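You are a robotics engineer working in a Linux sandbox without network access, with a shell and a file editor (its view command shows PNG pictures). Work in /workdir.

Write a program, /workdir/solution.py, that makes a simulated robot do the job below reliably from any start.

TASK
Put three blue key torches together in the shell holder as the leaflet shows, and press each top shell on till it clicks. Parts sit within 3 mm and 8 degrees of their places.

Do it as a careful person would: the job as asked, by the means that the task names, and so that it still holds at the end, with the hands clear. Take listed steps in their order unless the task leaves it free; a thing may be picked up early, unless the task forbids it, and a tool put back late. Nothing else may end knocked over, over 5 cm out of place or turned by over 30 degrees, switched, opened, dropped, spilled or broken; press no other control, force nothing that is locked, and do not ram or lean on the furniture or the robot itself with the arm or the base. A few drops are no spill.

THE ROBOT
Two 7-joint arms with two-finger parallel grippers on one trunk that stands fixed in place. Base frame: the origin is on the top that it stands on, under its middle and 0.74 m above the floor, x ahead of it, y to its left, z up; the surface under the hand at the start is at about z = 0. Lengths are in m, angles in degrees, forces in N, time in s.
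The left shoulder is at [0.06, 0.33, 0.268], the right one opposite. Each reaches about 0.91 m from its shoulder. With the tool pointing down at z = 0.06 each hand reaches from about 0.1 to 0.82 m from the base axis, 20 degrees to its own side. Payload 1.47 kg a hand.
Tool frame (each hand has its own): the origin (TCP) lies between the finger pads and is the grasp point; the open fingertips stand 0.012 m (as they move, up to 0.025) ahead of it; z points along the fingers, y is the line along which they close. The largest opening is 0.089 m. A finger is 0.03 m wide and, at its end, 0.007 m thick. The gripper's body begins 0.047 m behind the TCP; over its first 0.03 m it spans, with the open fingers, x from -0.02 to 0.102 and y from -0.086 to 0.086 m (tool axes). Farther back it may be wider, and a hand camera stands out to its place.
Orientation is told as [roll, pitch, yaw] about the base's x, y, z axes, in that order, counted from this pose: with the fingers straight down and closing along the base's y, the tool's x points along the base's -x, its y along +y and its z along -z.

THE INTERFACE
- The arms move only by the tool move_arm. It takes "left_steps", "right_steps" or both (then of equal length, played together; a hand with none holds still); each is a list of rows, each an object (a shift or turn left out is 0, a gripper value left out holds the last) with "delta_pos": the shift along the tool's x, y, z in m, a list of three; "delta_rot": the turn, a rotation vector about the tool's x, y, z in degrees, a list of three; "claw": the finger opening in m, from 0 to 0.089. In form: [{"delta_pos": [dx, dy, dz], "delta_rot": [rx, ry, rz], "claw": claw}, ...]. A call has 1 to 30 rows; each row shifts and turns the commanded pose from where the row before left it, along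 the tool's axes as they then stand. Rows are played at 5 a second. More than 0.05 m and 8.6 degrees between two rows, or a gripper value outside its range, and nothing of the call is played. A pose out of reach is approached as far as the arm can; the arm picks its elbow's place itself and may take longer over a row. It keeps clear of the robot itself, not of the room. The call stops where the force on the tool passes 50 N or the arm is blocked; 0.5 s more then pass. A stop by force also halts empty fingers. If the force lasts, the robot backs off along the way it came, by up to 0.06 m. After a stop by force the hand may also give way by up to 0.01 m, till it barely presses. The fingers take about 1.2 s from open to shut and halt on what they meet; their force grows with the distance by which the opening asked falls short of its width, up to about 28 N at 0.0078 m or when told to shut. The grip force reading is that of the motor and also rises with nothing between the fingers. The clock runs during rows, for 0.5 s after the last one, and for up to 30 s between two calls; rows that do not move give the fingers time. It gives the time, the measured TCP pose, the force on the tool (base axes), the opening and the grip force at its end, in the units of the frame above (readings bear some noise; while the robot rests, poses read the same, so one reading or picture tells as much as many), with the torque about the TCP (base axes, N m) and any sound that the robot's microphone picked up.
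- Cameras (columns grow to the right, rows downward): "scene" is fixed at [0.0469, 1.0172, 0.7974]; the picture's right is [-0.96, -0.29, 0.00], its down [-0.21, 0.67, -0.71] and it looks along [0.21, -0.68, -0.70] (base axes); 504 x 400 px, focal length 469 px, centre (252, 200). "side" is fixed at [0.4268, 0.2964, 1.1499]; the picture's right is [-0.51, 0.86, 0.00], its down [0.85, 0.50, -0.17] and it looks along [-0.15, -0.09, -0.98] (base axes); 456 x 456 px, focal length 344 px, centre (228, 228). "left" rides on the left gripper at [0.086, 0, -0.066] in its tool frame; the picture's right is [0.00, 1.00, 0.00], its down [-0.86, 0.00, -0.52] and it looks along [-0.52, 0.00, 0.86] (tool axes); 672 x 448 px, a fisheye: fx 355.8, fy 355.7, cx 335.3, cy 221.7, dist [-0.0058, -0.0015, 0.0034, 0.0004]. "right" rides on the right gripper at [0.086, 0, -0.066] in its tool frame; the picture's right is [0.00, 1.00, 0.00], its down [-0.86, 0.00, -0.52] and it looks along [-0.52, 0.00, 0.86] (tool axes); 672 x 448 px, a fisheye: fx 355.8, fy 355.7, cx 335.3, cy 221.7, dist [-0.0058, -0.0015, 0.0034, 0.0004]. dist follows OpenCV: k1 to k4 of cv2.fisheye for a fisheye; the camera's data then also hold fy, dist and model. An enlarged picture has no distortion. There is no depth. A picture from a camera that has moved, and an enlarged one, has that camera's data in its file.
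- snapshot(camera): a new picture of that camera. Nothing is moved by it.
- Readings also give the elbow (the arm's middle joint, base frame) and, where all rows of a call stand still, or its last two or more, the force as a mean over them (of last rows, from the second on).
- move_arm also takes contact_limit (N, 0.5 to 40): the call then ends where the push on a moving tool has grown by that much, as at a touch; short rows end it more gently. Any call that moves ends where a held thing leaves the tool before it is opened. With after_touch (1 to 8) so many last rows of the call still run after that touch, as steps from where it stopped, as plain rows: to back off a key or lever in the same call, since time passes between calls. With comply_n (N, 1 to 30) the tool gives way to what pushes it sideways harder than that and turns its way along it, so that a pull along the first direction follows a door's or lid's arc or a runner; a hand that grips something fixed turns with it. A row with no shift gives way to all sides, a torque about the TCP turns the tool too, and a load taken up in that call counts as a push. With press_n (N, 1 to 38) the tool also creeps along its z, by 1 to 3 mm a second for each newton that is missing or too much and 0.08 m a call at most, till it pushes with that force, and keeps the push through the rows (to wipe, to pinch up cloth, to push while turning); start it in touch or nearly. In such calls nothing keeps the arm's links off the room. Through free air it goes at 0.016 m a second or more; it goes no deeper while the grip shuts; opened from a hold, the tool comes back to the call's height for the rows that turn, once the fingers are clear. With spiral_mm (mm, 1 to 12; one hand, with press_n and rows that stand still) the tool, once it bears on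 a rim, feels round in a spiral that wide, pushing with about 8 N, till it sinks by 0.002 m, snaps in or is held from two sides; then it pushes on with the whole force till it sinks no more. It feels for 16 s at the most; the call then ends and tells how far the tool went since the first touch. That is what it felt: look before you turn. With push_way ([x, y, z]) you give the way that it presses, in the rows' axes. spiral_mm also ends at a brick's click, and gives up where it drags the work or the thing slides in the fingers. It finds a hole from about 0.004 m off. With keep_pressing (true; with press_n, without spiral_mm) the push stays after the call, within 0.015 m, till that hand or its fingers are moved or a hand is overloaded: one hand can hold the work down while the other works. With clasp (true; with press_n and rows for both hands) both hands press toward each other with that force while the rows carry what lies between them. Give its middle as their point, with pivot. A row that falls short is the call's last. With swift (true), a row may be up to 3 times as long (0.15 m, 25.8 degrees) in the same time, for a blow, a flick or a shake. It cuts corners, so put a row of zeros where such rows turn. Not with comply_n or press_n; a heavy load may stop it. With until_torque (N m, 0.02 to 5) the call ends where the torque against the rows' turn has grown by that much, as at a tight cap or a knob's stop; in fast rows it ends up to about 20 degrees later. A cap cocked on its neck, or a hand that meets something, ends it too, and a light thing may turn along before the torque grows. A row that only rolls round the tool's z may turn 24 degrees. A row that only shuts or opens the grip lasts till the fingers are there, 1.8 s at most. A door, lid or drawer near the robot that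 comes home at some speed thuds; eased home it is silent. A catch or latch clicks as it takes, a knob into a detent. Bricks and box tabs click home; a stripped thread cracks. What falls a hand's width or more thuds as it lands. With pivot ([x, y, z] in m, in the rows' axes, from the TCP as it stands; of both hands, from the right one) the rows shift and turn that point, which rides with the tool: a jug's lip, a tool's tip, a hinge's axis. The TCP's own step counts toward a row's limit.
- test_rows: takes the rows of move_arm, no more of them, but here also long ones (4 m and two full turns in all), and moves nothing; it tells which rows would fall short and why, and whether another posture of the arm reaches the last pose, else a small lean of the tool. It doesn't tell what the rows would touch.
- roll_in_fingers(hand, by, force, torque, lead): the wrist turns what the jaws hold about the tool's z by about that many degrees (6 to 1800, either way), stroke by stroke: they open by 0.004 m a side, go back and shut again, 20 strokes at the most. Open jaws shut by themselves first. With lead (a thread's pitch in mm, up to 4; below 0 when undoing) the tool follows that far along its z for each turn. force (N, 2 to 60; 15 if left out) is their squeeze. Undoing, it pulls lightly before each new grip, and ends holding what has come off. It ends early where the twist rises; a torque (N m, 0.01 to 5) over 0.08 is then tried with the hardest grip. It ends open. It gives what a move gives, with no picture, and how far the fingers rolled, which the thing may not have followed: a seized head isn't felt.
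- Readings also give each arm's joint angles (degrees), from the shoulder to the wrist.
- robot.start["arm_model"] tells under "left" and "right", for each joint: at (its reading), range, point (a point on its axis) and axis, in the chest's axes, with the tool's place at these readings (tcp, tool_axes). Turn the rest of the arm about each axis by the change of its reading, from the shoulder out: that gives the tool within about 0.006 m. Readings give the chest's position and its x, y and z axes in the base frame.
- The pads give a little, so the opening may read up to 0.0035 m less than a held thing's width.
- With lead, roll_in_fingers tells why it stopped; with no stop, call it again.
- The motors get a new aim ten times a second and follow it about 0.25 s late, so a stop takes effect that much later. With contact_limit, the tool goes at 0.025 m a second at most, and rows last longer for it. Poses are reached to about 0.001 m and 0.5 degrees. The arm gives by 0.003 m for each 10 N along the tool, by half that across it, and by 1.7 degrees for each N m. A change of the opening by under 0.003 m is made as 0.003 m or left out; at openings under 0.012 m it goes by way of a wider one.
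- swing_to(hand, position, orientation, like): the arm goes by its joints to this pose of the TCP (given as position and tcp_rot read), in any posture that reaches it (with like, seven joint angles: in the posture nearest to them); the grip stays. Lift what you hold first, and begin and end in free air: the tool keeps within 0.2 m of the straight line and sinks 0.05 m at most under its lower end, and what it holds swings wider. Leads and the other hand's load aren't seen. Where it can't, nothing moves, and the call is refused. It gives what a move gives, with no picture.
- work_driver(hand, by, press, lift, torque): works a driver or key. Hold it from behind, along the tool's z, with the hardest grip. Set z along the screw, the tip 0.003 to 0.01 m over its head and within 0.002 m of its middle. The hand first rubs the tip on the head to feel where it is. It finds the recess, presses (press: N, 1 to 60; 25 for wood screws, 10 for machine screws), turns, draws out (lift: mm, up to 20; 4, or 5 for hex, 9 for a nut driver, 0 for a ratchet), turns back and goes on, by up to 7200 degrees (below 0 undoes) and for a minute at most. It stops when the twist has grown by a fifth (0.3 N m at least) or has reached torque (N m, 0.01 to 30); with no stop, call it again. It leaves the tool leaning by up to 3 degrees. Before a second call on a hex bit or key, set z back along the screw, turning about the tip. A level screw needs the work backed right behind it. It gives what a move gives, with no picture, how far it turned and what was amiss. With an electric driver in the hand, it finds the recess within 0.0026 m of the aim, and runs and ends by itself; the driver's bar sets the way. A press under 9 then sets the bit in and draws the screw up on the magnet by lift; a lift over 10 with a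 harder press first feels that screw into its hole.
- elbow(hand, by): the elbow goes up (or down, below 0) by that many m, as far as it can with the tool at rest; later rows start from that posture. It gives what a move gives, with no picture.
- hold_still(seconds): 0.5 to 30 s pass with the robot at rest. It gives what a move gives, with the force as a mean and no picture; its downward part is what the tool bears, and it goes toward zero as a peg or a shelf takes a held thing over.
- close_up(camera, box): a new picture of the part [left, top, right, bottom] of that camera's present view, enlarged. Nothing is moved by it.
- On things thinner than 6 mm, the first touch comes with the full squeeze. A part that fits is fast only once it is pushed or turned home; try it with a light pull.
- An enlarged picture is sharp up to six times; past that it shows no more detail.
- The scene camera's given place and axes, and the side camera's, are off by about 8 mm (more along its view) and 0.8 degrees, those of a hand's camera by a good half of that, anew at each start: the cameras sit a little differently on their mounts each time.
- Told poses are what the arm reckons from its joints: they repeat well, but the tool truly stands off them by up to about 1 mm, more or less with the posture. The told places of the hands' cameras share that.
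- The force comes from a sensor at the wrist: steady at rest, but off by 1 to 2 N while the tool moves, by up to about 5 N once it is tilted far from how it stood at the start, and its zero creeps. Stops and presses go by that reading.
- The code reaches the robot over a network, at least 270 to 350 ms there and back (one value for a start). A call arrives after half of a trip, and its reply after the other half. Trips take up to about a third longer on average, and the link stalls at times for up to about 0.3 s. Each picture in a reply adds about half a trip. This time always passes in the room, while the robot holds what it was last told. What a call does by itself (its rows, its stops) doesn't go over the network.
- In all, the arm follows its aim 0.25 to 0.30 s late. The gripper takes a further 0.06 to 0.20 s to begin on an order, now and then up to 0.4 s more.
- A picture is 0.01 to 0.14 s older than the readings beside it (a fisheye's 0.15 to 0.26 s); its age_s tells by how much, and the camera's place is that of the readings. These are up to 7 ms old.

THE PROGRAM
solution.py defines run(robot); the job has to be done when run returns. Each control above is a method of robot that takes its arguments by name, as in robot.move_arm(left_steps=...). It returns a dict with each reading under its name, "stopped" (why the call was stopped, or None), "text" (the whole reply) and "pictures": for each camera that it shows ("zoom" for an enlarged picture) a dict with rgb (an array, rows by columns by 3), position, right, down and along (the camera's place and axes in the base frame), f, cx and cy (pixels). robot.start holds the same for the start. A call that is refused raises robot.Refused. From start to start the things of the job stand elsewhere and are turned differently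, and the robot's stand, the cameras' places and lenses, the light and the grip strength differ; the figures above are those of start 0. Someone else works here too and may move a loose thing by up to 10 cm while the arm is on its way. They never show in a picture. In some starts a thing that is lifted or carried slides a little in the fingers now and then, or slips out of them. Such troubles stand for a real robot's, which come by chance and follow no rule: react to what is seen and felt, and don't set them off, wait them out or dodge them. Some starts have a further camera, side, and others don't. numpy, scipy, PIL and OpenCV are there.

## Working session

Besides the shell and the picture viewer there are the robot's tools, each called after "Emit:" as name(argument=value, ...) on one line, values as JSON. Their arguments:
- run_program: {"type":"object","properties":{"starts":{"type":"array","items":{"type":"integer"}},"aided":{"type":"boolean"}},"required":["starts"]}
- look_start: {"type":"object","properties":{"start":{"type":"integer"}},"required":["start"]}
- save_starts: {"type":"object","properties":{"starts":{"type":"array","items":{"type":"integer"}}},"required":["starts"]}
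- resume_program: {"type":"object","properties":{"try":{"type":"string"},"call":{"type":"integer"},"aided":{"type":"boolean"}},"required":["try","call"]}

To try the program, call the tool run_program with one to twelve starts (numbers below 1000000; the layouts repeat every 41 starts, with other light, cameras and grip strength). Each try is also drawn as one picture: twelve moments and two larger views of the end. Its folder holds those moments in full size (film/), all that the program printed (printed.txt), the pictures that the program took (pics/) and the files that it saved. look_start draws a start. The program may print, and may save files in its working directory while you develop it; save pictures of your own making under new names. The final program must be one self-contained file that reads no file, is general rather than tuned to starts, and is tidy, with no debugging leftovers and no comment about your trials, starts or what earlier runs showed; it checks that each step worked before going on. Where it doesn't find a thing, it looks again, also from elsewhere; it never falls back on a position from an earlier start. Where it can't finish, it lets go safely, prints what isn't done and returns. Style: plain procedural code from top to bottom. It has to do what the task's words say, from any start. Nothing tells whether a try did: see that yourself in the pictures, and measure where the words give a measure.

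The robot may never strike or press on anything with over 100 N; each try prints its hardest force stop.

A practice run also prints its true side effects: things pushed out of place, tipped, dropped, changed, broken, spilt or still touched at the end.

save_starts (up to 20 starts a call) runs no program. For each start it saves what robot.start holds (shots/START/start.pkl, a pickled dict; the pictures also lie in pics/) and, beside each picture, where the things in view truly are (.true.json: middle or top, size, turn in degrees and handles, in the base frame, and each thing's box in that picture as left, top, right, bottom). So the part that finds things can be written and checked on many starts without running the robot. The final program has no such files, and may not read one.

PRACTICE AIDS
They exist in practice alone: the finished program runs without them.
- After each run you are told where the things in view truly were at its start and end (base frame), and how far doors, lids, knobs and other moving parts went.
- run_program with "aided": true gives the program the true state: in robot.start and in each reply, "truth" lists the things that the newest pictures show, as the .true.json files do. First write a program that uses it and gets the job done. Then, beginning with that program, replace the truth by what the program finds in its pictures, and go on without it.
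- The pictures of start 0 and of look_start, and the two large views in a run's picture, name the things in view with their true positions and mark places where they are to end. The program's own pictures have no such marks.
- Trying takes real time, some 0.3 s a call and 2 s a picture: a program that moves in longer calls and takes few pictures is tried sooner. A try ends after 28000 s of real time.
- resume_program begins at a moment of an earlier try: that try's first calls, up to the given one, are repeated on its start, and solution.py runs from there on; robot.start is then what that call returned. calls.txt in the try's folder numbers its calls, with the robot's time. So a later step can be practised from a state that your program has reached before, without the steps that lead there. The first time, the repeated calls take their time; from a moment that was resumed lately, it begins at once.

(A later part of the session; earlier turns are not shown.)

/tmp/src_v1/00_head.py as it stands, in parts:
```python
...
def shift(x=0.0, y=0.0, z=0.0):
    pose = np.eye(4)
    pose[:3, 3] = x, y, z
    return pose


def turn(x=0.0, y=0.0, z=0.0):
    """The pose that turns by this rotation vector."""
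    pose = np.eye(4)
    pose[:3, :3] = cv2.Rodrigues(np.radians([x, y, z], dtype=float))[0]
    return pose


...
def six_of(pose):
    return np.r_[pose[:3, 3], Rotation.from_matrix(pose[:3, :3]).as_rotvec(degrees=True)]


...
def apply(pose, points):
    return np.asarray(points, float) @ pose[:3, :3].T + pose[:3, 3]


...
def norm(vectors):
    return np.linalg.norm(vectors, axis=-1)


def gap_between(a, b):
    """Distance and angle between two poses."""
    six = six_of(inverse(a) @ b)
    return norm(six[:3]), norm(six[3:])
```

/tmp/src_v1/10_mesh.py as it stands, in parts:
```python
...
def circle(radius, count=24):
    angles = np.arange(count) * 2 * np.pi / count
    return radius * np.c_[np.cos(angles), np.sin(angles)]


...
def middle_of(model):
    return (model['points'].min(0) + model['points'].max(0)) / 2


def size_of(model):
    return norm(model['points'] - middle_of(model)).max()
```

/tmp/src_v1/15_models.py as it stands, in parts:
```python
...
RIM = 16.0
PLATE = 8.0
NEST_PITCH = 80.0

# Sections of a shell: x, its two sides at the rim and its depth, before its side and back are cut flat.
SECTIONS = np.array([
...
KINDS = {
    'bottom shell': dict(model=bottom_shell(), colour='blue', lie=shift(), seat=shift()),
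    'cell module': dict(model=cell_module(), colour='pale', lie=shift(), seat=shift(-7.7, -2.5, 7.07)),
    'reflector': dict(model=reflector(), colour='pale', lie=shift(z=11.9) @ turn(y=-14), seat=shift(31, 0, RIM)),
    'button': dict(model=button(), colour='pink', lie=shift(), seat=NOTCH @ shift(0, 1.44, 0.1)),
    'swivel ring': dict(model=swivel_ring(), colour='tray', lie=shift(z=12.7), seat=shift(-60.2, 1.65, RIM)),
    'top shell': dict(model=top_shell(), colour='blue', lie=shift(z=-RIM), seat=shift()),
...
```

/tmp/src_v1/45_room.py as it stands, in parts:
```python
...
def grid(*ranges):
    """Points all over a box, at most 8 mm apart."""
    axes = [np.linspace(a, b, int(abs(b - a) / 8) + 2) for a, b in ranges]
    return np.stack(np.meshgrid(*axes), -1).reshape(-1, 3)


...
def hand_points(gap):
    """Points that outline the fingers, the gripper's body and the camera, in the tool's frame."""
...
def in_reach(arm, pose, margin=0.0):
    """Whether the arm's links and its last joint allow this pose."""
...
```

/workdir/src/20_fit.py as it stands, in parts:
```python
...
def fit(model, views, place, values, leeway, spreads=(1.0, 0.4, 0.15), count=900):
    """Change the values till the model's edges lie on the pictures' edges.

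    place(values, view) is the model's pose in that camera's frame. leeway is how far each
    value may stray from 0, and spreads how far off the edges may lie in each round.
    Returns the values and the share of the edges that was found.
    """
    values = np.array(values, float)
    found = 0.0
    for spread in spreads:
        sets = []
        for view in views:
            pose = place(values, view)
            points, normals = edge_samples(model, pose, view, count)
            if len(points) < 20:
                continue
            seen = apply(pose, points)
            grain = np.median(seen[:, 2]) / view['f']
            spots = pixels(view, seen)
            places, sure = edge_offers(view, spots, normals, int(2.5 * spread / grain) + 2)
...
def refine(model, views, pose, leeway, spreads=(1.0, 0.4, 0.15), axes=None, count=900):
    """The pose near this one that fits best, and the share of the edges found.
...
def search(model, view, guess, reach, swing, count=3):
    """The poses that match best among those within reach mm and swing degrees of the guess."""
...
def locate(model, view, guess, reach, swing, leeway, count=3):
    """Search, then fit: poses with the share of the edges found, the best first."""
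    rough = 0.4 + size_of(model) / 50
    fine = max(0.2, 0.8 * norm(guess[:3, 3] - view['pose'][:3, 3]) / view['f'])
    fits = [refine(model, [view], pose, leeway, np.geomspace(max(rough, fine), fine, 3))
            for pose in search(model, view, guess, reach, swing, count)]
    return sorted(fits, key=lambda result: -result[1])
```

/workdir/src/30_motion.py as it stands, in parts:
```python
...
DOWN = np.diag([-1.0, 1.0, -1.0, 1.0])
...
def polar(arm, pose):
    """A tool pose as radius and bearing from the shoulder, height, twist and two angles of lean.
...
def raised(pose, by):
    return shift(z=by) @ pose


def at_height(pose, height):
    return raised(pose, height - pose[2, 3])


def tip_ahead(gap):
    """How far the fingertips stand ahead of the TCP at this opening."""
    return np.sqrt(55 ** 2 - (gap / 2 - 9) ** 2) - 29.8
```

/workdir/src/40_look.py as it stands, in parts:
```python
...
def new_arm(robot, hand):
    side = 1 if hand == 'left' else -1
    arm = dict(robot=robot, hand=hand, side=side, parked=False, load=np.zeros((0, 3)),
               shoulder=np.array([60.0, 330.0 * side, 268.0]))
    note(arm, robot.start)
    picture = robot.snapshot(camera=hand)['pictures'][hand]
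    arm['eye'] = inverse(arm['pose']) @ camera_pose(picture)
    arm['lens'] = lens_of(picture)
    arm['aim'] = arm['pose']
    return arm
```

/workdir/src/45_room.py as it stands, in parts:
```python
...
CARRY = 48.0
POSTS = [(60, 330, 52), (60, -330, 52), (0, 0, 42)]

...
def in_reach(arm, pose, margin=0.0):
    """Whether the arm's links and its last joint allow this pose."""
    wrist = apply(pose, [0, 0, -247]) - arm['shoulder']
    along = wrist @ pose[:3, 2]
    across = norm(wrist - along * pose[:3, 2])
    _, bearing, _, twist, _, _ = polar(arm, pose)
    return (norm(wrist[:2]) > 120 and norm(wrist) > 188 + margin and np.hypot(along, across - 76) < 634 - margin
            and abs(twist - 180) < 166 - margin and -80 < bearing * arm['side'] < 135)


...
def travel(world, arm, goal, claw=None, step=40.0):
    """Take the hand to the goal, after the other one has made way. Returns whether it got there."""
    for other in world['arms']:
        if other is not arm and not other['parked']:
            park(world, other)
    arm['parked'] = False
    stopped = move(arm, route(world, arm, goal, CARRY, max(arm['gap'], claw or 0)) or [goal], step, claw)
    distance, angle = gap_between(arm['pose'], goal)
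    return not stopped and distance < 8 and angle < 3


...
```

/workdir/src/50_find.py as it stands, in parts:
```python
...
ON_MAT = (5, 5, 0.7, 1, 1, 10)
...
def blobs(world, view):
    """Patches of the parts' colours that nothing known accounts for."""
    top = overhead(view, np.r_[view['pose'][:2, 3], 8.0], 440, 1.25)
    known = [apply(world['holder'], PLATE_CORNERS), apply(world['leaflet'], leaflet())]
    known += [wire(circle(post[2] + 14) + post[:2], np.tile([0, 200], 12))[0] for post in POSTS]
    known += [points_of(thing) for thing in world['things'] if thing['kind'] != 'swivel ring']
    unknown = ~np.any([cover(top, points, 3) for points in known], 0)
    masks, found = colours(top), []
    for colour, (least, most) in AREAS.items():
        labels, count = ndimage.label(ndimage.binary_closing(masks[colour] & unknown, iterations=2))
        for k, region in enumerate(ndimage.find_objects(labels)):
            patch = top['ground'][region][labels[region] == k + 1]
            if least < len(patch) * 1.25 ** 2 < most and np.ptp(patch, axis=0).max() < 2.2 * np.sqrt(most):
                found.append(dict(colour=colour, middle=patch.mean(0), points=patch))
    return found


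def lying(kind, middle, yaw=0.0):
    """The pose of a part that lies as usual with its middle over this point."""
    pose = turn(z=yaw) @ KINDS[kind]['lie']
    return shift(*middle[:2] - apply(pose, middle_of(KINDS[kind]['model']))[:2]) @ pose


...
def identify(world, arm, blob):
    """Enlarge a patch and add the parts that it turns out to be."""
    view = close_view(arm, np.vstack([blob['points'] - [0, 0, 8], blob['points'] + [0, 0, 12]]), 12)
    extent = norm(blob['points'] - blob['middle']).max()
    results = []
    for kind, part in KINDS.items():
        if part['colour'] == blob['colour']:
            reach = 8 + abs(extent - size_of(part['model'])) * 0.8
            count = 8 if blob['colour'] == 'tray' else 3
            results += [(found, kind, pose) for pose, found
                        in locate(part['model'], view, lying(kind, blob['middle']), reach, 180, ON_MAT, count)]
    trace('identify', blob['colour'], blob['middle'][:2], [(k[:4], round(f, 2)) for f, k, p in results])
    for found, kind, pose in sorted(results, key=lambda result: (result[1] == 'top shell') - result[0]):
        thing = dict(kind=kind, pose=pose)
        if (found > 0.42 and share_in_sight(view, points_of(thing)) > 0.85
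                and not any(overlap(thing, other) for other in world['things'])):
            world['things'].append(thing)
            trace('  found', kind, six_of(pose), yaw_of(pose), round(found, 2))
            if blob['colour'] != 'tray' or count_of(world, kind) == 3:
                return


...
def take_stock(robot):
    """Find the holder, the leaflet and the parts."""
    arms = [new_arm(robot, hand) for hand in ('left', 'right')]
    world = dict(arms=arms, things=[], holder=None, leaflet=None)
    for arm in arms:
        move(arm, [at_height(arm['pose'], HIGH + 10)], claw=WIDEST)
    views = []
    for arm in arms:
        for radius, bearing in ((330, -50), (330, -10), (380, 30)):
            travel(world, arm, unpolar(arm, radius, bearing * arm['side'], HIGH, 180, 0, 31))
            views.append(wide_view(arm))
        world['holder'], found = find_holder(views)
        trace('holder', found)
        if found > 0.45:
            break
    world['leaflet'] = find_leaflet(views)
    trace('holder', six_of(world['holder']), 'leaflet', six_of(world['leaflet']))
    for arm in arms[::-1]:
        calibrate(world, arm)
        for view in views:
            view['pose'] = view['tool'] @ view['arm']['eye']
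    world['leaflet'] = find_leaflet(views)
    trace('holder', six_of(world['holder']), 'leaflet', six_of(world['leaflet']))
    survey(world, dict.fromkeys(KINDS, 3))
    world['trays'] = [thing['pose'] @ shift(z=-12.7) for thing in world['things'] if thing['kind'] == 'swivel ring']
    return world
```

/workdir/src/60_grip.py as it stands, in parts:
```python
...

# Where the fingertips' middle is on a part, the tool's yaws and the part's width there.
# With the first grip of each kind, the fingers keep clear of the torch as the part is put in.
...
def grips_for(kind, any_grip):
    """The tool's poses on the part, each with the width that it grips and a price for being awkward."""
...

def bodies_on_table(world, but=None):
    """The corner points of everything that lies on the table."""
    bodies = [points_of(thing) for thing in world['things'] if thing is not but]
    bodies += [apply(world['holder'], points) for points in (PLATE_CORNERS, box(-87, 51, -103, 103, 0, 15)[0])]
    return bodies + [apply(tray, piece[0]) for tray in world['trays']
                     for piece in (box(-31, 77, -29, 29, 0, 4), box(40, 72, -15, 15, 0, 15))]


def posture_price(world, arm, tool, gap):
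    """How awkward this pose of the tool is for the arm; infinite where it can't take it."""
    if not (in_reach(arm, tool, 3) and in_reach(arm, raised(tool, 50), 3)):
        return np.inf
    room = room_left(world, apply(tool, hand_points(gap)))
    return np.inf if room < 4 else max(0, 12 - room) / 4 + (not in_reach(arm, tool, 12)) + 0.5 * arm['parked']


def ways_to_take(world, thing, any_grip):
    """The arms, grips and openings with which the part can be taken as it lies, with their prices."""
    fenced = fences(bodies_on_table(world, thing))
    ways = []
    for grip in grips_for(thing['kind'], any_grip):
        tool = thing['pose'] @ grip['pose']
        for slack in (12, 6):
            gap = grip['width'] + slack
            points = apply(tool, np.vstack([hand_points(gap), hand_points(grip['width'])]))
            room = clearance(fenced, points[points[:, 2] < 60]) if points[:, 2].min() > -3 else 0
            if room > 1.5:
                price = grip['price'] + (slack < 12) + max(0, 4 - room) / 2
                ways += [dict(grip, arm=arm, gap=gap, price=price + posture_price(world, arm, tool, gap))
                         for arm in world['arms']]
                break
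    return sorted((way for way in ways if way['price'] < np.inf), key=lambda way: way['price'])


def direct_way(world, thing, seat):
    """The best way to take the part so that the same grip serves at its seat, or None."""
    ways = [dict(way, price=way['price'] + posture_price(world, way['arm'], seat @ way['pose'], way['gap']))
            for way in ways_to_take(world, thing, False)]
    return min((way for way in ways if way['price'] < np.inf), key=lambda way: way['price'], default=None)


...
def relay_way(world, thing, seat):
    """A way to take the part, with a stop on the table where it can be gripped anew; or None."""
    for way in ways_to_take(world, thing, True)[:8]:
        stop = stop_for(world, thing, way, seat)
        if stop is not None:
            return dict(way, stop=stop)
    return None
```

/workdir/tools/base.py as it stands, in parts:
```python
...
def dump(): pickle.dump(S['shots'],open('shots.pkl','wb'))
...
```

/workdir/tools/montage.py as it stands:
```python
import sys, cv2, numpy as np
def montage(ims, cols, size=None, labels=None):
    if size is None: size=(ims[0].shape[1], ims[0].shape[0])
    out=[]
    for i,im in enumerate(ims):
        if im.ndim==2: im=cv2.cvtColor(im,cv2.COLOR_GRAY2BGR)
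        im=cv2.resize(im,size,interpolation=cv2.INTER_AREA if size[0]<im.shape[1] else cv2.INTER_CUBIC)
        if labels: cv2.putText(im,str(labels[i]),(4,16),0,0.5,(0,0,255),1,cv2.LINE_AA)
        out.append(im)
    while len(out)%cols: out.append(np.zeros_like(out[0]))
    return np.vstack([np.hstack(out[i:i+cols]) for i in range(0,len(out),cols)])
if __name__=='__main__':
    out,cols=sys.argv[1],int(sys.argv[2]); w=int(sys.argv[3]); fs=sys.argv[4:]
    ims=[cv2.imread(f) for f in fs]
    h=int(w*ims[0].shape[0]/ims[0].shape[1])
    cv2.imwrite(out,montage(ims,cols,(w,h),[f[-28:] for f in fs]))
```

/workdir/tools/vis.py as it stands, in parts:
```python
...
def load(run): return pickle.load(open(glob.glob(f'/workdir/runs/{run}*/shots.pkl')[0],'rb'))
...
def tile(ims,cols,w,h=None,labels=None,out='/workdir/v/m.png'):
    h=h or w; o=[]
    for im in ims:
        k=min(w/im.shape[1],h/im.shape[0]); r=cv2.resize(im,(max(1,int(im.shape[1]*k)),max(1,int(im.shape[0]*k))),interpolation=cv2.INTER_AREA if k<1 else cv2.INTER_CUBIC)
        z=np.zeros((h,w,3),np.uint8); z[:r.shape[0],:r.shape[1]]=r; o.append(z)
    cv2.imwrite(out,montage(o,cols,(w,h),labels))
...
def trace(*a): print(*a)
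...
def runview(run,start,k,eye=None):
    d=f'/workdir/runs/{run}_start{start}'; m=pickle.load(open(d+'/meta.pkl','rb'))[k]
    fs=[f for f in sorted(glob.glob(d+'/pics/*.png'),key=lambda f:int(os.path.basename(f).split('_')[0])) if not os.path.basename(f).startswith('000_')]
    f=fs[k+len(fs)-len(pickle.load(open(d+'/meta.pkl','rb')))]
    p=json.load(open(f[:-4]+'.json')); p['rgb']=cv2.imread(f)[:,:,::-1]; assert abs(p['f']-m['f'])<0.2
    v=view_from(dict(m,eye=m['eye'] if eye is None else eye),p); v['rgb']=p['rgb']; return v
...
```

Emit:
resume_program(try="017_start0", call=73)

```text
start 0: the program ran to its end; ended at 399 s after 773 calls; force stops 0; side effects: none; picture: runs/019_start0/film.png
truly, at the start (base frame, m): bottom shell middle [0.299, 0.538, 0.01], turned 149.0 degrees; cell module middle [0.462, 0.151, 0.009], turned 101.0 degrees; lamp reflector middle [0.245, 0.347, 0.012], turned -34.0 degrees; large button middle [0.395, 0.118, 0.004], turned 59.0 degrees; swivel ring middle [0.268, 0.071, 0.013], turned 0.0 degrees; bottom shell middle [0.493, 0.687, 0.01], turned -55.0 degrees; cell module middle [0.174, 0.293, 0.009], turned 59.0 degrees; lamp reflector middle [0.161, 0.054, 0.012], turned 130.0 degrees; large button middle [0.161, 0.561, 0.004], turned 88.0 degrees; swivel ring middle [0.268, 0.015, 0.013], turned 0.0 degrees; bottom shell middle [0.421, 0.503, 0.01], turned 121.0 degrees; cell module middle [0.113, 0.612, 0.009], turned 93.0 degrees; lamp reflector middle [0.451, -0.147, 0.012], turned 31.0 degrees; large button middle [0.148, 0.477, 0.004], turned -86.0 degrees; swivel ring middle [0.268, -0.041, 0.013], turned 0.0 degrees; top shell middle [0.179, 0.201, 0.008], turned -159.0 degrees
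truly, at the end (base frame, m): bottom shell middle [0.299, 0.538, 0.01], turned 149.0 degrees; cell module middle [0.462, 0.151, 0.009], turned 101.0 degrees; lamp reflector middle [0.245, 0.347, 0.012], turned -34.0 degrees; large button middle [0.395, 0.118, 0.004], turned 59.0 degrees; swivel ring middle [0.268, 0.071, 0.013], turned 0.0 degrees; bottom shell middle [0.493, 0.687, 0.01], turned -55.0 degrees; cell module middle [0.174, 0.293, 0.009], turned 59.0 degrees; lamp reflector middle [0.161, 0.054, 0.012], turned 130.0 degrees; large button middle [0.161, 0.561, 0.004], turned 88.0 degrees; swivel ring middle [0.268, 0.015, 0.013], turned 0.0 degrees; bottom shell middle [0.421, 0.503, 0.01], turned 121.0 degrees; cell module middle [0.113, 0.612, 0.009], turned 93.0 degrees; lamp reflector middle [0.451, -0.147, 0.012], turned 31.0 degrees; large button middle [0.148, 0.477, 0.004], turned -86.0 degrees; swivel ring middle [0.268, -0.041, 0.013], turned 0.0 degrees; top shell middle [0.179, 0.201, 0.008], turned -159.0 degrees
```

```bash
cd /workdir; cat > /tmp/a.py <<'E'
exec(open('/workdir/tools/vis.py').read())
D=pickle.load(open('runs/019_start0/reach.pkl','rb'))
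from collections import Counter
C=Counter((d['label'],re.sub(r'row [\d, ]+\(','row (',re.sub(r'\[.*?\]','[]',d['text'])) ) for d in D)
C2=Counter()
for (l,t),n in C.items(): C2[l,re.sub(r'[\d.]+','N',t)]+=n
for k,n in C2.most_common(30): print(n,k)
E
python /tmp/a.py
```

```text
324 ('own', 'every row is in reach')
90 ('post', 'every row is in reach')
82 ('other', 'every row is in reach')
47 ('own', 'left hand would fall short: row (row N: joint N, N at its end (N is at the shoulder); short by N m and N degrees; another posture of the arm reaches the last pose)')
46 ('own', 'left hand would fall short: row (row N: joint N, N at its end (N is at the shoulder); short by N m and N degrees; no clear posture reaches the last pose from here; it does with the tool turned by [] degrees about the base axes)')
39 ('own', "left hand would fall short: row (row N: the arm would meet the robot's body; short by N m and N degrees; no clear posture reaches the last pose from here; it does with the tool turned by [] degrees about the base axes)")
25 ('own', "left hand would fall short: row (row N: the arm would meet the robot's body; short by N m and N degrees; another posture of the arm reaches the last pose)")
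23 ('other', 'right hand would fall short: row (row N: the arm would meet the other arm; short by N m and N degrees; no clear posture reaches the last pose from here; it does with the tool turned by [] degrees about the base axes)')
15 ('other', 'right hand would fall short: row (row N: the arm would meet the other arm; short by N m and N degrees; another posture of the arm reaches the last pose)')
11 ('own', 'left hand would fall short: row (row N: joint N, N at its end (N is at the shoulder); short by N m and N degrees; no clear posture reaches the last pose from here)')
11 ('other', 'right hand would fall short: row (row N: the arm would meet the other arm; short by N m and N degrees; no clear posture reaches the last pose from here)')
9 ('post', "left hand would fall short: row (row N: the arm would meet the robot's body; short by N m and N degrees; no clear posture reaches the last pose from here; it does with the tool turned by [] degrees about the base axes)")
7 ('post', "left hand would fall short: row (row N: the arm would meet the robot's body; short by N m and N degrees; no clear posture reaches the last pose from here)")
6 ('other', 'right hand would fall short: row (row N: the arm is stretched; short by N m and N degrees; no clear posture reaches the last pose from here; it does with the tool turned by [] degrees about the base axes)')
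5 ('post', 'left hand would fall short: row (row N: the arm would meet the other arm; short by N m and N degrees; no clear posture reaches the last pose from here; it does with the tool turned by [] degrees about the base axes)')
5 ('post', "left hand would fall short: row (row N: the arm would meet the robot's body; short by N m and N degrees; another posture of the arm reaches the last pose)")
4 ('own', "left hand would fall short: row (row N: the arm would meet the robot's body; short by N m and N degrees; no clear posture reaches the last pose from here)")
4 ('other', "right hand would fall short: row (row N: the arm would meet the robot's body; short by N m and N degrees; no clear posture reaches the last pose from here; it does with the tool turned by [] degrees about the base axes)")
3 ('other', 'right hand would fall short: row (row N: the arm is stretched; short by N m and N degrees; no clear posture reaches the last pose from here)')
2 ('own', 'left hand would fall short: row (row N: joint N at its end (N is at the shoulder); short by N m and N degrees; another posture of the arm reaches the last pose)')
2 ('post', 'left hand would fall short: row (row N: joint N at its end (N is at the shoulder); short by N m and N degrees; no clear posture reaches the last pose from here; it does with the tool turned by [] degrees about the base axes)')
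2 ('other', 'right hand would fall short: row (row N: joint N at its end (N is at the shoulder); short by N m and N degrees; another posture of the arm reaches the last pose)')
2 ('other', "right hand would fall short: row (row N: the arm would meet the robot's body; short by N m and N degrees; no clear posture reaches the last pose from here)")
2 ('other', "right hand would fall short: row (row N: the arm would meet the robot's body; short by N m and N degrees; another posture of the arm reaches the last pose)")
1 ('own', 'left hand would fall short: row (row N: joint N at its end (N is at the shoulder); short by N m and N degrees; no clear posture reaches the last pose from here)')
1 ('own', 'left hand would fall short: row (row N: joint N at its end (N is at the shoulder); short by N m and N degrees; no clear posture reaches the last pose from here; it does with the tool turned by [] degrees about the base axes)')
1 ('post', 'left hand would fall short: row (row N: joint N, N at its end (N is at the shoulder); short by N m and N degrees; another posture of the arm reaches the last pose)')
1 ('post', 'left hand would fall short: row (row N: joint N at its end (N is at the shoulder); short by N m and N degrees; another posture of the arm reaches the last pose)')
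```

```bash
cd /workdir; cat > /tmp/a.py <<'E'
exec(open('/workdir/tools/vis.py').read())
D=pickle.load(open('runs/019_start0/reach.pkl','rb'))
arms={'left':dict(shoulder=np.array([60,330,268.]),side=1),'right':dict(shoulder=np.array([60,-330,268.]),side=-1)}
def cat(t):
    if t.startswith('every'): return 'ok'
    m=re.search(r'\(row (\d+): (.*?);',t); return m.group(2)[:26]
img=np.full((900,1500,3),255,np.uint8)
col={'ok':(0,160,0)}
from collections import Counter
print(Counter(cat(d['text']) for d in D if d['label']=='own'))
for d in D:
    arm=arms[d['hand']]; c=cat(d['text']); tool=d['tool']
    centre=(0,0) if d['label']=='post' else (60,330)
    ps=[tool,raised(tool,50)]
    body=np.vstack([apply(p,np.vstack([hand_points(30),grid((-20,20),(-86,86),(-60,-60))])) for p in ps[:1]])
    d['dist']=norm(body[:,:2]-centre).min()
    d['dist0']=norm(apply(tool,hand_points(30))[:,:2]-centre).min()
    w=apply(tool,[0,0,-247]); d['wr']=norm(w[:2]-centre); d['w3']=norm(w-[*centre,268]); d['c']=c
    d['row']=int(re.search(r'\(row (\d+)',d['text']).group(1)) if c!='ok' else 0
    k=['own','post','other'].index(d['label'])
    colour=(0,160,0) if c=='ok' else (0,0,255) if 'body' in c or 'robo' in c else (255,0,0) if 'joint' in c else (0,200,255) if 'meet' in c else (120,120,120)
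    if 'meet the ro' in c: colour=(0,0,255)
    cv2.circle(img,(int(k*500+d['dist0']*2.8),int(890-(d['wr']-40)*2.5)),4,colour,-1 if d['row']==0 or d['row']>12 else 1)
for k in range(3):
    for x in range(0,180,20): cv2.putText(img,str(x),(int(k*500+x*2.8),895),0,0.4,(0,0,0)); cv2.line(img,(int(k*500+x*2.8),0),(int(k*500+x*2.8),880),(220,220,220))
for y in range(60,400,20): cv2.putText(img,str(y),(0,int(890-(y-40)*2.5)),0,0.4,(0,0,0))
cv2.imwrite('v/m.png',img)
pickle.dump(D,open('/tmp/D.pkl','wb'))
E
python /tmp/a.py
```

```text
Counter({'ok': 324, 'joint 2, 4 at its end (1 i': 94, 'the arm would meet the rob': 68, 'joint 4, 7 at its end (1 i': 10, 'joint 4 at its end (1 is a': 4})
```

View /workdir/v/m.png

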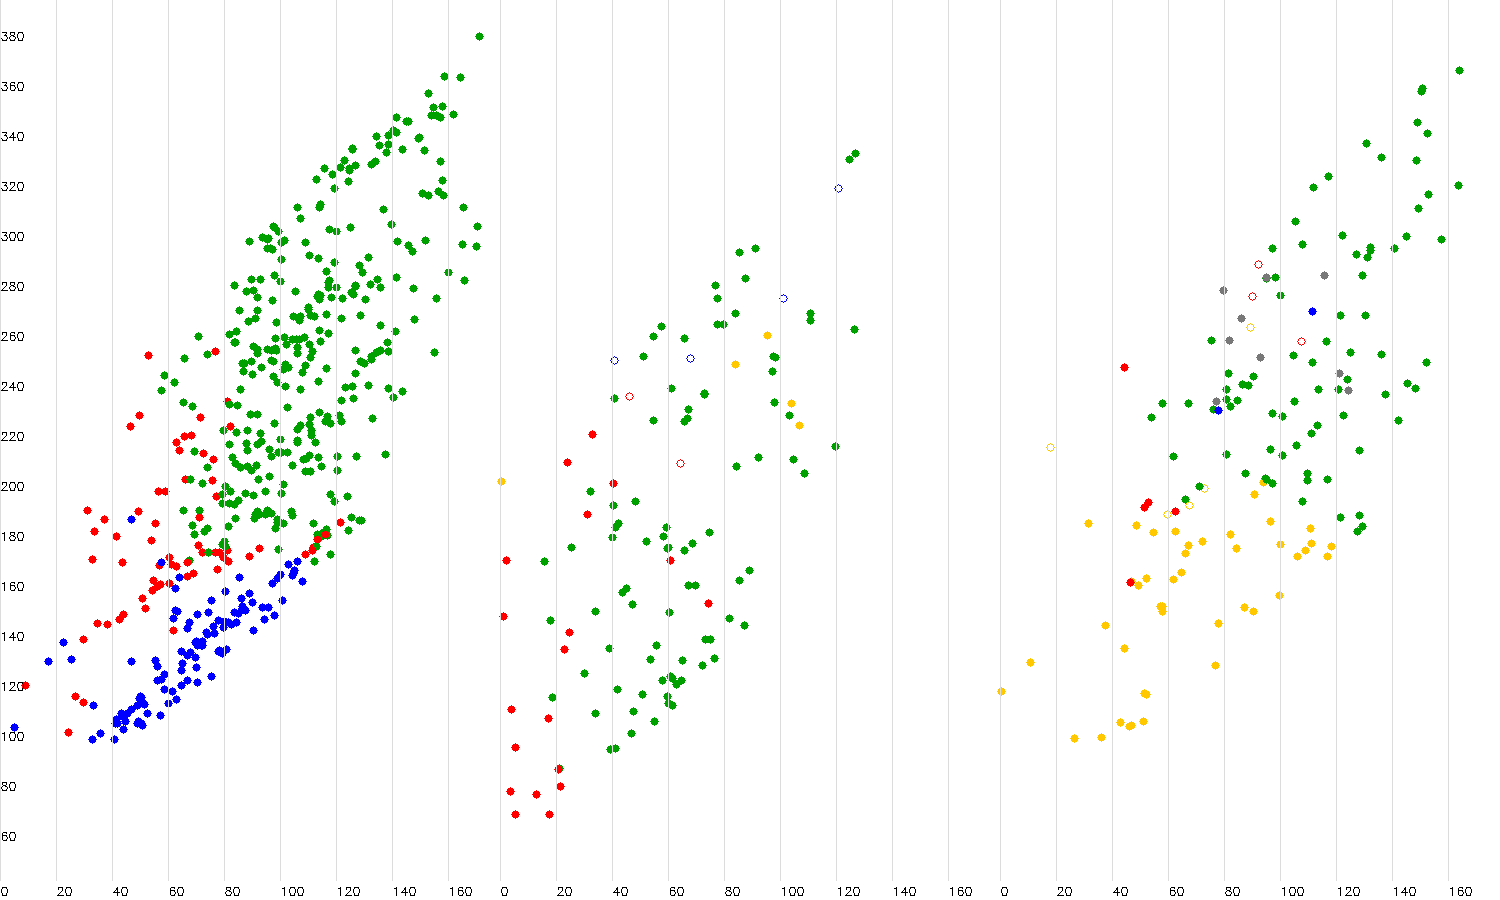

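```bash
cd /workdir; cat > /tmp/a.py <<'E'
exec(open('/workdir/tools/vis.py').read())
ims=[]
for run,s,k in (('017',0,93),('017',0,97),('017',0,101),('017',1,87),('017',1,83),('017',1,89)):
    v=runview(run,s,k); ims.append(np.ascontiguousarray(v['rgb'][::-1,::-1,::-1])); print(v['rgb'].shape,v['f'],v['faint'])
tile(ims,3,520)
E
python /tmp/a.py
```

```text
(672, 672, 3) 795.8 3.6155362
(672, 672, 3) 766.2 3.1743264
(672, 672, 3) 760.1 3.3188767
(672, 672, 3) 1078.2 2.7093487
(672, 672, 3) 2046.4 2.0160131
(672, 672, 3) 1287.8 2.118262
```

View /workdir/v/m.png

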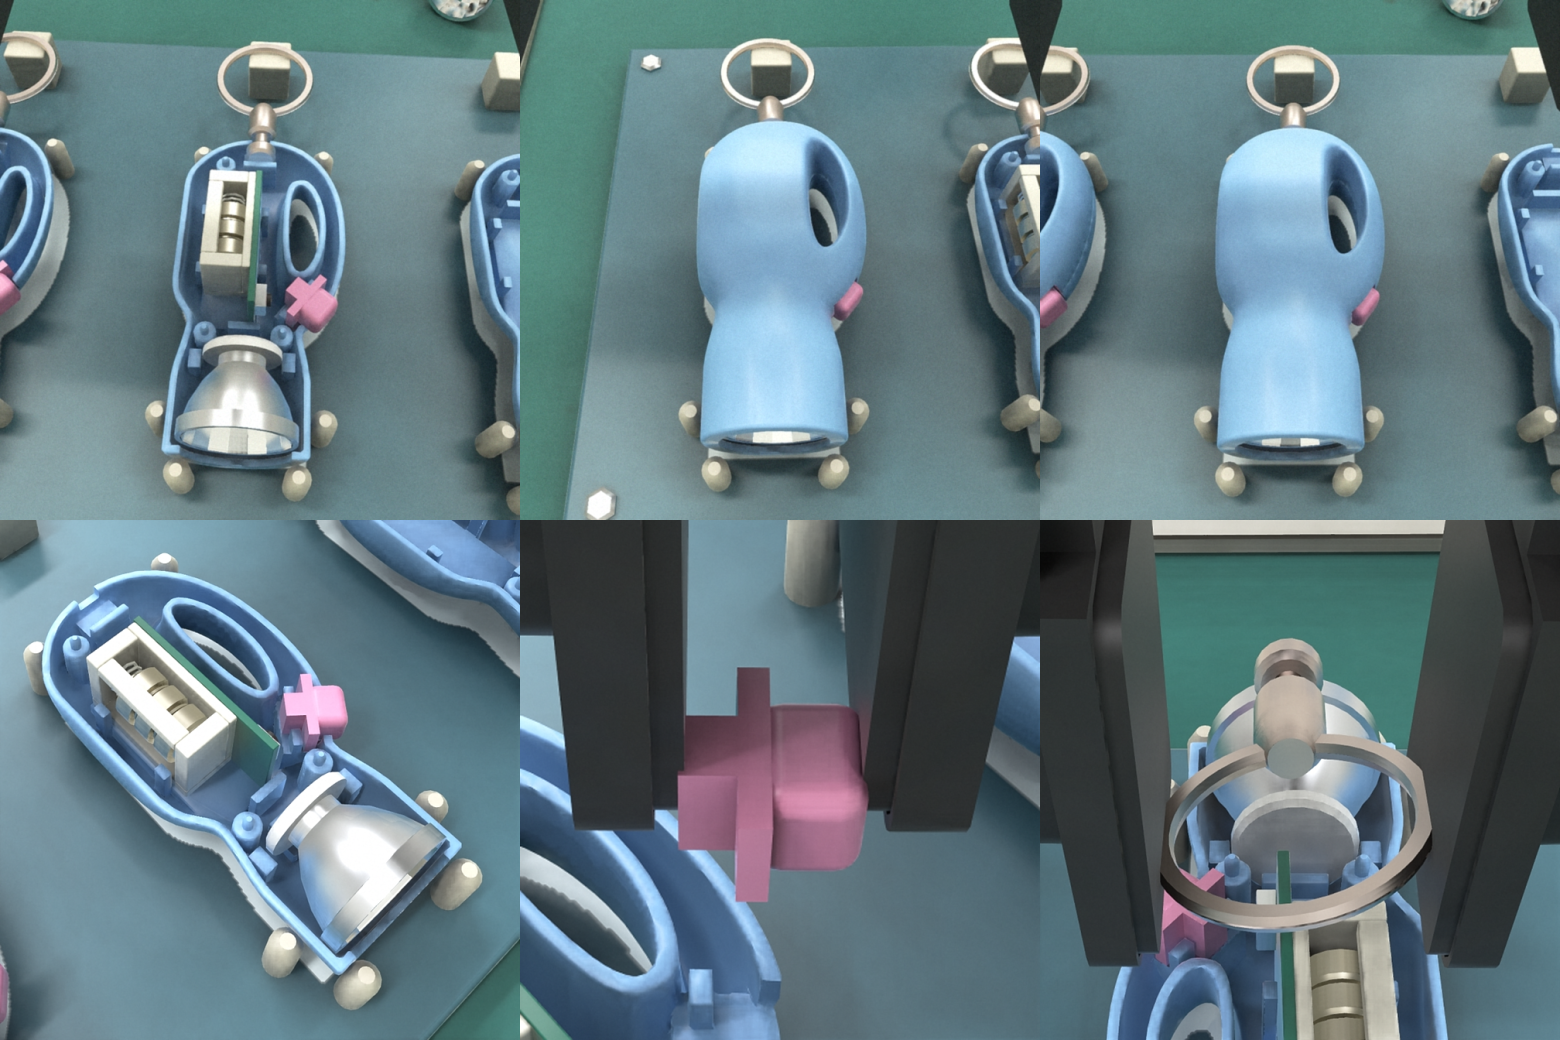

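```bash
cd /workdir; python - <<'E'
def sub(p, a, b, n=1):
    s=open(p).read(); assert a in s, (p, a); open(p,'w').write(s.replace(a,b) if n==0 else s.replace(a,b,n))
# adaptive spreads
sub('src/20_fit.py','''    for spread in spreads:
        sets = []
''','''    finest = 0.8 * norm(apply(place(values, views[0]), middle_of(model))) / views[0]['f']
    for spread in np.maximum(spreads, finest):
        sets = []
''')
sub('src/20_fit.py','''    rough = 0.4 + size_of(model) / 50
    fine = max(0.2, 0.8 * norm(guess[:3, 3] - view['pose'][:3, 3]) / view['f'])
    fits = [refine(model, [view], pose, leeway, np.geomspace(max(rough, fine), fine, 3))
            for pose in search(model, view, guess, reach, swing, count)]
''','''    spreads = np.geomspace(0.4 + size_of(model) / 50, 0.2, 3)
    fits = [refine(model, [view], pose, leeway, spreads) for pose in search(model, view, guess, reach, swing, count)]
''')
sub('src/15_models.py',"colour='tray', lie=shift(z=12.7), seat","colour='tray', lie=shift(z=3.5) @ turn(y=-6.1),\n                        seat")
sub('src/15_models.py',"NEST_PITCH = 80.0\n","NEST_PITCH = 80.0\nON_TRAY = 12.7\n")
sub('src/50_find.py','''            results += [(found, kind, pose) for pose, found
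                        in locate(part['model'], view, lying(kind, blob['middle']), reach, 180, ON_MAT, count)]
''','''            guess = shift(*blob['middle'][:2], ON_TRAY) if blob['colour'] == 'tray' else lying(kind, blob['middle'])
            results += [(found, kind, pose) for pose, found in locate(part['model'], view, guess, reach, 180, ON_MAT, count)]
''')
sub('src/50_find.py',"shift(z=-12.7)","shift(z=-ON_TRAY)")
sub('src/45_room.py',"POSTS = [(60, 330, 52), (60, -330, 52), (0, 0, 42)]","POSTS = [(60, 330, 70), (60, -330, 70), (0, 0, 40)]")
sub('src/50_find.py',"circle(post[2] + 14)","circle(min(post[2] + 14, 66))")
sub('src/45_room.py','''    return (norm(wrist[:2]) > 120 and norm(wrist) > 188 + margin and np.hypot(along, across - 76) < 634 - margin
            and abs(twist - 180) < 166 - margin and -80 < bearing * arm['side'] < 135)
''','''    return (norm(wrist[:2]) > (184 + margin if wrist[2] < 130 else 120) and norm(wrist) > 184 + margin
            and norm(wrist[:2] + 2 * arm['shoulder'][:2] * [0, 1]) > 200 + margin
            and np.hypot(along, across - 76) < 634 - margin
            and abs(twist - 180) < 166 - margin and -80 < bearing * arm['side'] < 135)
''')
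sub('src/45_room.py','''    return not stopped and distance < 8 and angle < 3
''','''    if distance > 8 or angle > 3:
        trace('  FELL SHORT', arm['hand'], six_of(goal), distance, angle, stopped)
    return not stopped and distance < 8 and angle < 3
''')
sub('src/40_look.py',"parked=False, load=np.zeros((0, 3)),","parked=False, load=np.zeros((0, 3)), failed=[],")
s=open('src/60_grip.py').read()
a=s.index("# Where the fingertips'"); b=s.index("def bodies_on_table")
s=s[:a]+'''# Where the fingertips' middle is on a part, the tool's yaws, and the part's width there. With these
# grips the fingers keep clear of the torch as the part is put in; the first yaw gives the better view.
SEAT_GRIPS = {
    'bottom shell': (-13, 3.3, 7, (0, 180), 44.4),
    'cell module': (-6, -1.85, 10.5, (0, 180), 13.9),
    'reflector': (9, 0, -1.3, (0, 180), 27.8),
    'button': (-14, 0.05, 2.0, (180, 0), 11.9),
    'swivel ring': (-8.2, 0, -4, (0, 180), 29.8),
    'top shell': (-13, 3.3, RIM + 0.3, (0, 180), 44.4),
}
# Grips that only serve to lay a part elsewhere: the point that the pads reach down to, yaw, width and a price.
OTHER_GRIPS = {
    'bottom shell': [(-13, 3.3, 5, 0, 44.4, 0), (33, 0, 5, 0, 32.7, 1)],
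    'cell module': [(-4, -1.85, 5, 0, 13.9, 0), (0, 3, 4, 90, 38, 0.5)],
    'reflector': [(9, 0, -6, 0, 27.8, 0), (0, 0, -5, 90, 21.7, 1)],
    'button': [(0, 0.05, 0.8, 0, 11.9, 0), (0, -1.1, 0.8, 90, 13.1, 2)],
    'swivel ring': [(-8.2, 0, -5, 0, 29.8, 0)],
    'top shell': [(-13, 3.3, RIM + 0.3, 0, 44.4, 0), (33, 0, RIM + 0.3, 0, 32.7, 1)],
}


def grip_at(tips, width, price):
    return dict(pose=tips @ DOWN @ shift(z=-tip_ahead(width)), width=width, price=price)


def seat_grips(kind):
    x, y, z, yaws, width = SEAT_GRIPS[kind]
    return [grip_at(shift(x, y, z) @ turn(z=yaw), width, 0.8 * (kind == 'button' and yaw != yaws[0])) for yaw in yaws]


def other_grips(kind):
    """Upright grips, with the middle of the pads or an end of them, and leaning ones, with their lower corner."""
    stances = [(0, 0, 0), (0, 10, 0.7), (0, -10, 0.7)]
    stances += [(pitch, -11 * np.sign(pitch), abs(pitch) / 20) for pitch in (12, -12, 24, -24, 36, -36, 48, -48)]
    return [grip_at(shift(x, y, z + 4 * (1 - np.cos(np.radians(pitch)))) @ turn(z=yaw + half) @ turn(y=pitch) @ shift(along),
                    width, price + extra)
            for x, y, z, yaw, width, price in OTHER_GRIPS[kind] for half in (0, 180) for pitch, along, extra in stances]


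'''+s[b:]
s=s.replace('''def ways_to_take(world, thing, any_grip):''','''def ways_to_take(world, thing, grips):''').replace("for grip in grips_for(thing['kind'], any_grip):","for grip in grips:")
s=s.replace("ways_to_take(world, thing, False)","ways_to_take(world, thing, seat_grips(thing['kind']))").replace("ways_to_take(world, thing, True)","ways_to_take(world, thing, other_grips(thing['kind']))")
s=s.replace('''    return np.inf if room < 4 else max(0, 12 - room) / 4 + (not in_reach(arm, tool, 12)) + 0.5 * arm['parked']''','''    failures = sum(max(gap_between(at_height(pose, tool[2, 3]), tool)) < 10 for pose in arm['failed'])
    price = max(0, 12 - room) / 4 + (not in_reach(arm, tool, 12)) + 0.5 * arm['parked'] + 4 * failures
    return np.inf if room < 4 or failures > 1 else price''')
open('src/60_grip.py','w').write(s)
E
cat > /tmp/a.py <<'E'
exec(open('/workdir/tools/vis.py').read())
import time
w=pickle.load(open('runs/017_start0/world_73.pkl','rb'))
for a in w['arms']: a['failed']=[]; a['parked']=False
w['things']=[]; w['trays']=[]; w['holder']=shift(400,0,8)
for kind in KINDS:
    print(kind,[round(apply(KINDS[kind]['lie']@g['pose'],hand_points(g['width']))[:,2].min(),1) for g in other_grips(kind)[:11]])
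t=time.time()
for kind in KINDS:
  for c,r,b in [((60,330),r,b) for r,b in ((100,20),(108,95),(120,0),(140,20),(140,-50),(170,60))]+[((0,0),76,27),((0,0),105,0)]:
    if 'shell' in kind and r<125 and c[0]: continue
    out=''
    for yaw in range(0,180,15):
        p=apply(shift(*c)@turn(z=b),[r,0,0]); th=dict(kind=kind,pose=lying(kind,p,yaw+b))
        ws=ways_to_take(w,th,other_grips(kind))
        out+=' %4.1f'%ws[0]['price'] if ws else '    -'
    print(kind[:6],c[0],r,b,out)
print(time.time()-t)
E
python /tmp/a.py
```

```text
bottom shell [np.float64(5.0), np.float64(5.0), np.float64(5.0), np.float64(4.2), np.float64(4.2), np.float64(3.5), np.float64(3.5), np.float64(3.1), np.float64(3.1), np.float64(3.0), np.float64(-12.7)]
cell module [np.float64(5.0), np.float64(5.0), np.float64(5.0), np.float64(4.2), np.float64(4.2), np.float64(3.5), np.float64(3.5), np.float64(3.1), np.float64(3.1), np.float64(3.0), np.float64(-11.6)]
reflector [np.float64(4.5), np.float64(6.9), np.float64(2.1), np.float64(7.4), np.float64(6.4), np.float64(7.8), np.float64(5.8), np.float64(7.3), np.float64(-13.5), np.float64(7.0), np.float64(-38.9)]
button [np.float64(0.8), np.float64(0.8), np.float64(0.8), np.float64(-0.0), np.float64(-0.0), np.float64(-0.7), np.float64(-0.7), np.float64(-1.1), np.float64(-1.1), np.float64(-1.2), np.float64(-15.8)]
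swivel ring [np.float64(-4.0), np.float64(-2.9), np.float64(-5.1), np.float64(-2.7), np.float64(-3.7), np.float64(-3.4), np.float64(-4.3), np.float64(-3.8), np.float64(-6.5), np.float64(-4.0), np.float64(-32.6)]
top shell [np.float64(0.3), np.float64(0.3), np.float64(0.3), np.float64(-0.5), np.float64(-0.5), np.float64(-1.2), np.float64(-1.2), np.float64(-1.6), np.float64(-1.6), np.float64(-1.7), np.float64(-17.4)]
bottom 60 140 20   1.2  1.2  1.2  1.2  2.1  2.2  2.8  1.8  1.2  1.2  1.2  0.6
bottom 60 140 -50   1.2  1.2  1.2  1.2  2.1  2.2  2.8  2.9  1.2  1.2  1.2  0.6
bottom 60 170 60   0.6  0.6  0.6  1.0  1.2  1.2  1.2  1.2  0.6  0.6  0.6  0.6
bottom 0 76 27     -    -    -    -    -    -    -    -    -    -    -    -
bottom 0 105 0   1.0  1.0  1.0  1.0  1.0  1.0    -    -  0.7  0.7  0.7  0.0
cell m 60 100 20   3.5    -    -    -    -    -  2.7    -  4.1  3.5  3.2  2.4
cell m 60 108 95   1.6  2.4  3.0  2.9  3.3  2.6  1.7  2.6  2.4  1.8  1.2  1.2
cell m 60 120 0   1.2  1.2  1.2  1.7  1.7  1.7  1.7  1.7  1.7  1.2  1.2  1.2
cell m 60 140 20   1.2  1.2  1.2  1.2  1.2  1.7  1.7  1.2  1.2  1.2  1.2  1.2
cell m 60 140 -50   1.2  1.2  1.2  1.2  1.2  1.7  1.7  1.2  1.2  1.2  1.2  1.2
cell m 60 170 60   0.6  0.6  0.6  0.6  1.1  1.1  1.1  1.1  0.6  0.6  0.6  0.6
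cell m 0 76 27     -    -    -    -    -    -    -    -    -    -    -    -
cell m 0 105 0     -    -    -    -    -    -    -    -    -  2.4  0.7  0.7
reflec 60 100 20   1.8  1.8  3.3    -    -  4.4  3.3  4.4  5.0  5.4  5.2    -
reflec 60 108 95   1.8  1.8  1.8  2.5  3.9  2.6  2.2  2.6  3.3  3.4  3.4    -
reflec 60 120 0   1.8  1.8  1.8  1.8  2.2  2.2  2.2  2.2  1.8  1.8  1.6  0.6
reflec 60 140 20   1.8  1.8  1.8  1.8  1.8  2.2  1.6  1.6  1.2  0.6  0.6  0.6
reflec 60 140 -50   1.8  1.8  1.8  1.8  1.8  2.2  1.6  1.6  1.2  0.6  0.6  0.6
reflec 60 170 60   1.2  1.2  1.2  1.2  1.2  1.6  0.6  0.6  0.0  0.0  0.0  0.0
reflec 0 76 27     -    -    -    -    -    -    -    -    -    -    -    -
reflec 0 105 0   2.4  2.4  2.4    -    -    -    -    -    -    -    -    -
button 60 100 20   2.4  3.4    -    -  6.4  5.1  4.1  5.1  6.4    -    -  3.4
button 60 108 95   1.2  1.5  2.3  2.4  3.0  3.3  3.2  3.3  3.0  2.4  2.3  1.5
button 60 120 0   1.2  1.2  1.2  1.2  2.2  3.2  3.2  3.2  2.2  1.2  1.2  1.2
button 60 140 20   1.2  1.2  1.2  1.2  1.2  1.8  2.8  1.8  1.2  1.2  1.2  1.2
button 60 140 -50   1.2  1.2  1.2  1.2  1.2  1.8  2.8  1.8  1.2  1.2  1.2  1.2
button 60 170 60   0.6  0.6  0.6  0.6  0.6  1.2  1.2  1.2  0.6  0.6  0.6  0.6
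button 0 76 27     -    -    -    -    -    -    -    -    -    -    -    -
button 0 105 0     -    -    -    -    -    -    -    -    -    -    -    -
swivel 60 100 20     -    -    -    -    -    -    -    -    -    -    -    -
swivel 60 108 95     -    -    -    -    -    -    -    -    -    -    -    -
swivel 60 120 0     -    -    -    -    -    -    -    -    -    -    -    -
swivel 60 140 20     -    -    -    -    -    -    -    -    -    -    -    -
swivel 60 140 -50     -    -    -    -    -    -    -    -    -    -    -    -
swivel 60 170 60     -    -    -    -    -    -    -    -    -  1.7  1.7  1.7
swivel 0 76 27     -    -    -    -    -    -    -    -    -    -    -    -
swivel 0 105 0     -    -    -    -    -    -    -    -    -  1.4  2.2  2.0
top sh 60 140 20   1.2  1.2  1.2  1.2  2.1  2.2  2.8  1.8  1.2  1.2  1.2  0.6
top sh 60 140 -50   1.2  1.2  1.2  1.2  2.1  2.2  2.8  2.9  1.2  1.2  1.2  0.6
top sh 60 170 60   0.6  0.6  0.6  1.0  1.2  1.2  1.2  1.2  0.6  0.6  0.6  0.6
top sh 0 76 27     -    -    -    -    -    -    -    -    -    -    -    -
top sh 0 105 0   1.0  1.0  1.0  1.0  1.0  1.0    -    -  0.7  0.7  0.7  0.0
6.439610958099365
```

```bash
cd /workdir; cat > /tmp/a.py <<'E'
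exec(open('/workdir/tools/vis.py').read())
D=pickle.load(open('/tmp/D.pkl','rb'))
arms={'left':dict(shoulder=np.array([60,330,268.]),side=1),'right':dict(shoulder=np.array([60,-330,268.]),side=-1)}
P=hand_points(30)
for d in sorted(D,key=lambda d:d['dist0']):
    if d['label']=='own' and d['wr']>186 and d['dist0']<84:
        pts=apply(d['tool'],P); r=norm(pts[:,:2]-(60,330)); k=r.argmin()
        print(round(d['dist0']),d['c'][:7],d['row'],P[k].round().astype(int),round(pts[k,2]),end=' | ')
print()
for d in sorted(D,key=lambda d:polar(arms['left'],d['tool'])[1]):
    if d['label']=='post' and d['dist0']>40:
        p=polar(arms['left'],d['tool']); w=apply(d['tool'],[0,0,-247])
        print(round(p[1]),d['c'][:3]+d['c'][-5:] if d['c']!='ok' else 'ok',d['row'] or '',(round(w[0]),round(w[1])) if d['c']!='ok' else '',end=' | ')
E
python /tmp/a.py
```

```text
31 the arm 19 [110 -22 -58] 120 | 37 the arm 20 [110  22 -58] 112 | 47 the arm 20 [110  15 -58] 115 | 47 joint 4 20 [ 112  -22 -100] 144 | 50 the arm 20 [110  22 -58] 102 | 50 the arm 20 [110  22 -58] 94 | 53 the arm 21 [110   0 -58] 115 | 55 the arm 21 [-18 -65 -30] 58 | 56 the arm 20 [103  22 -58] 90 | 58 ok 0 [110 -22 -58] 133 | 59 ok 0 [110 -22 -58] 127 | 59 the arm 20 [-18 -65 -30] 74 | 62 ok 0 [ 18  65 -30] 72 | 63 the arm 21 [ 18 -65 -30] 44 | 64 the arm 22 [ 11  65 -30] 80 | 65 ok 0 [110 -22 -58] 125 | 66 ok 0 [ 112   22 -100] 138 | 66 ok 0 [-18 -65 -30] 78 | 66 the arm 22 [-18  65 -30] 78 | 66 the arm 22 [ -4 -65 -30] 69 | 68 ok 0 [ 18  65 -30] 74 | 68 the arm 21 [110 -22 -58] 45 | 69 ok 0 [110 -22 -58] 114 | 69 ok 0 [110 -22 -58] 106 | 71 ok 0 [110 -22 -58] 133 | 71 ok 0 [-56 -20 -78] 111 | 71 the arm 21 [ 18 -65 -30] 64 | 72 the arm 20 [-18 -65 -30] 87 | 72 ok 0 [110 -22 -58] 106 | 73 the arm 22 [ 18  65 -38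] 75 | 74 ok 0 [-56 -20 -78] 88 | 74 ok 0 [ -4 -65 -30] 69 | 76 the arm 22 [ -4  65 -30] 64 | 76 the arm 22 [-11  65 -30] 71 | 77 the arm 22 [110 -22 -58] 123 | 77 the arm 22 [-18  65 -30] 77 | 79 ok 0 [-18  65 -30] 61 | 79 ok 0 [-11  65 -30] 75 | 80 ok 0 [ 18 -65 -30] 60 | 80 ok 0 [ 18  65 -30] 77 | 81 the arm 18 [110 -22 -58] 91 | 82 ok 0 [ 18  65 -30] 72 | 82 ok 0 [ 18  65 -30] 74 | 82 ok 0 [-16  22  25] 9 | 82 ok 0 [ 18 -65 -30] 72 | 82 ok 0 [-18 -65 -30] 69 | 82 the arm 21 [-16 -22  25] 15 | 83 ok 0 [ 18 -65 -30] 59 | 84 ok 0 [110 -22 -58] 123 | 84 ok 0 [-16  22  25] 21 | 84 ok 0 [-18  65 -30] 71 | 
-94 joi is a 9 (1, 252) | -94 thee rob 8 (-98, 186) | -92 thee rob 11 (-61, 229) | -89 joi is a 10 (-33, 275) | -89 ok   | -88 ok   | -88 ok   | -88 ok   | -87 ok   | -87 ok   | -87 ok   | -87 ok   | -87 thee rob 21 (63, 160) | -86 ok   | -86 ok   | -86 thee oth 16 (-19, -250) | -86 thee rob 21 (176, 100) | -86 ok   | -86 ok   | -86 ok   | -86 ok   | -86 ok   | -85 thee oth 17 (-6, -262) | -85 ok   | -85 ok   | -85 ok   | -85 ok   | -85 ok   | -85 ok   | -85 ok   | -85 ok   | -85 ok   | -84 ok   | -84 ok   | -84 ok   | -84 ok   | -83 ok   | -83 ok   | -83 thee oth 20 (111, -206) | -83 ok   | -83 ok   | -83 ok   | -83 ok   | -83 ok   | -83 thee rob 21 (47, 147) | -83 ok   | -83 ok   | -82 ok   | -82 ok   | -82 ok   | -82 ok   | -82 ok   | -82 ok   | -82 ok   | -82 ok   | -82 ok   | -82 thee oth 20 (105, -200) | -82 ok   | -81 ok   | -81 ok   | -81 ok   | -81 ok   | -81 ok   | -81 ok   | -81 ok   | -81 ok   | -81 ok   | -80 ok   | -80 ok   | -80 ok   | -80 ok   | -80 ok   | -79 ok   | -79 joi (1 i 10 (119, 223) | -79 ok   | -78 ok   | -78 ok   | -78 ok   | -78 ok   | -78 ok   | -77 ok   | -77 ok   | -77 joi is a 8 (153, 282) | -77 ok   | -76 ok   | -76 ok   | -76 ok   | -75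 ok   | -74 ok   | -74 ok   | -73 ok   | -72 ok   | 
```

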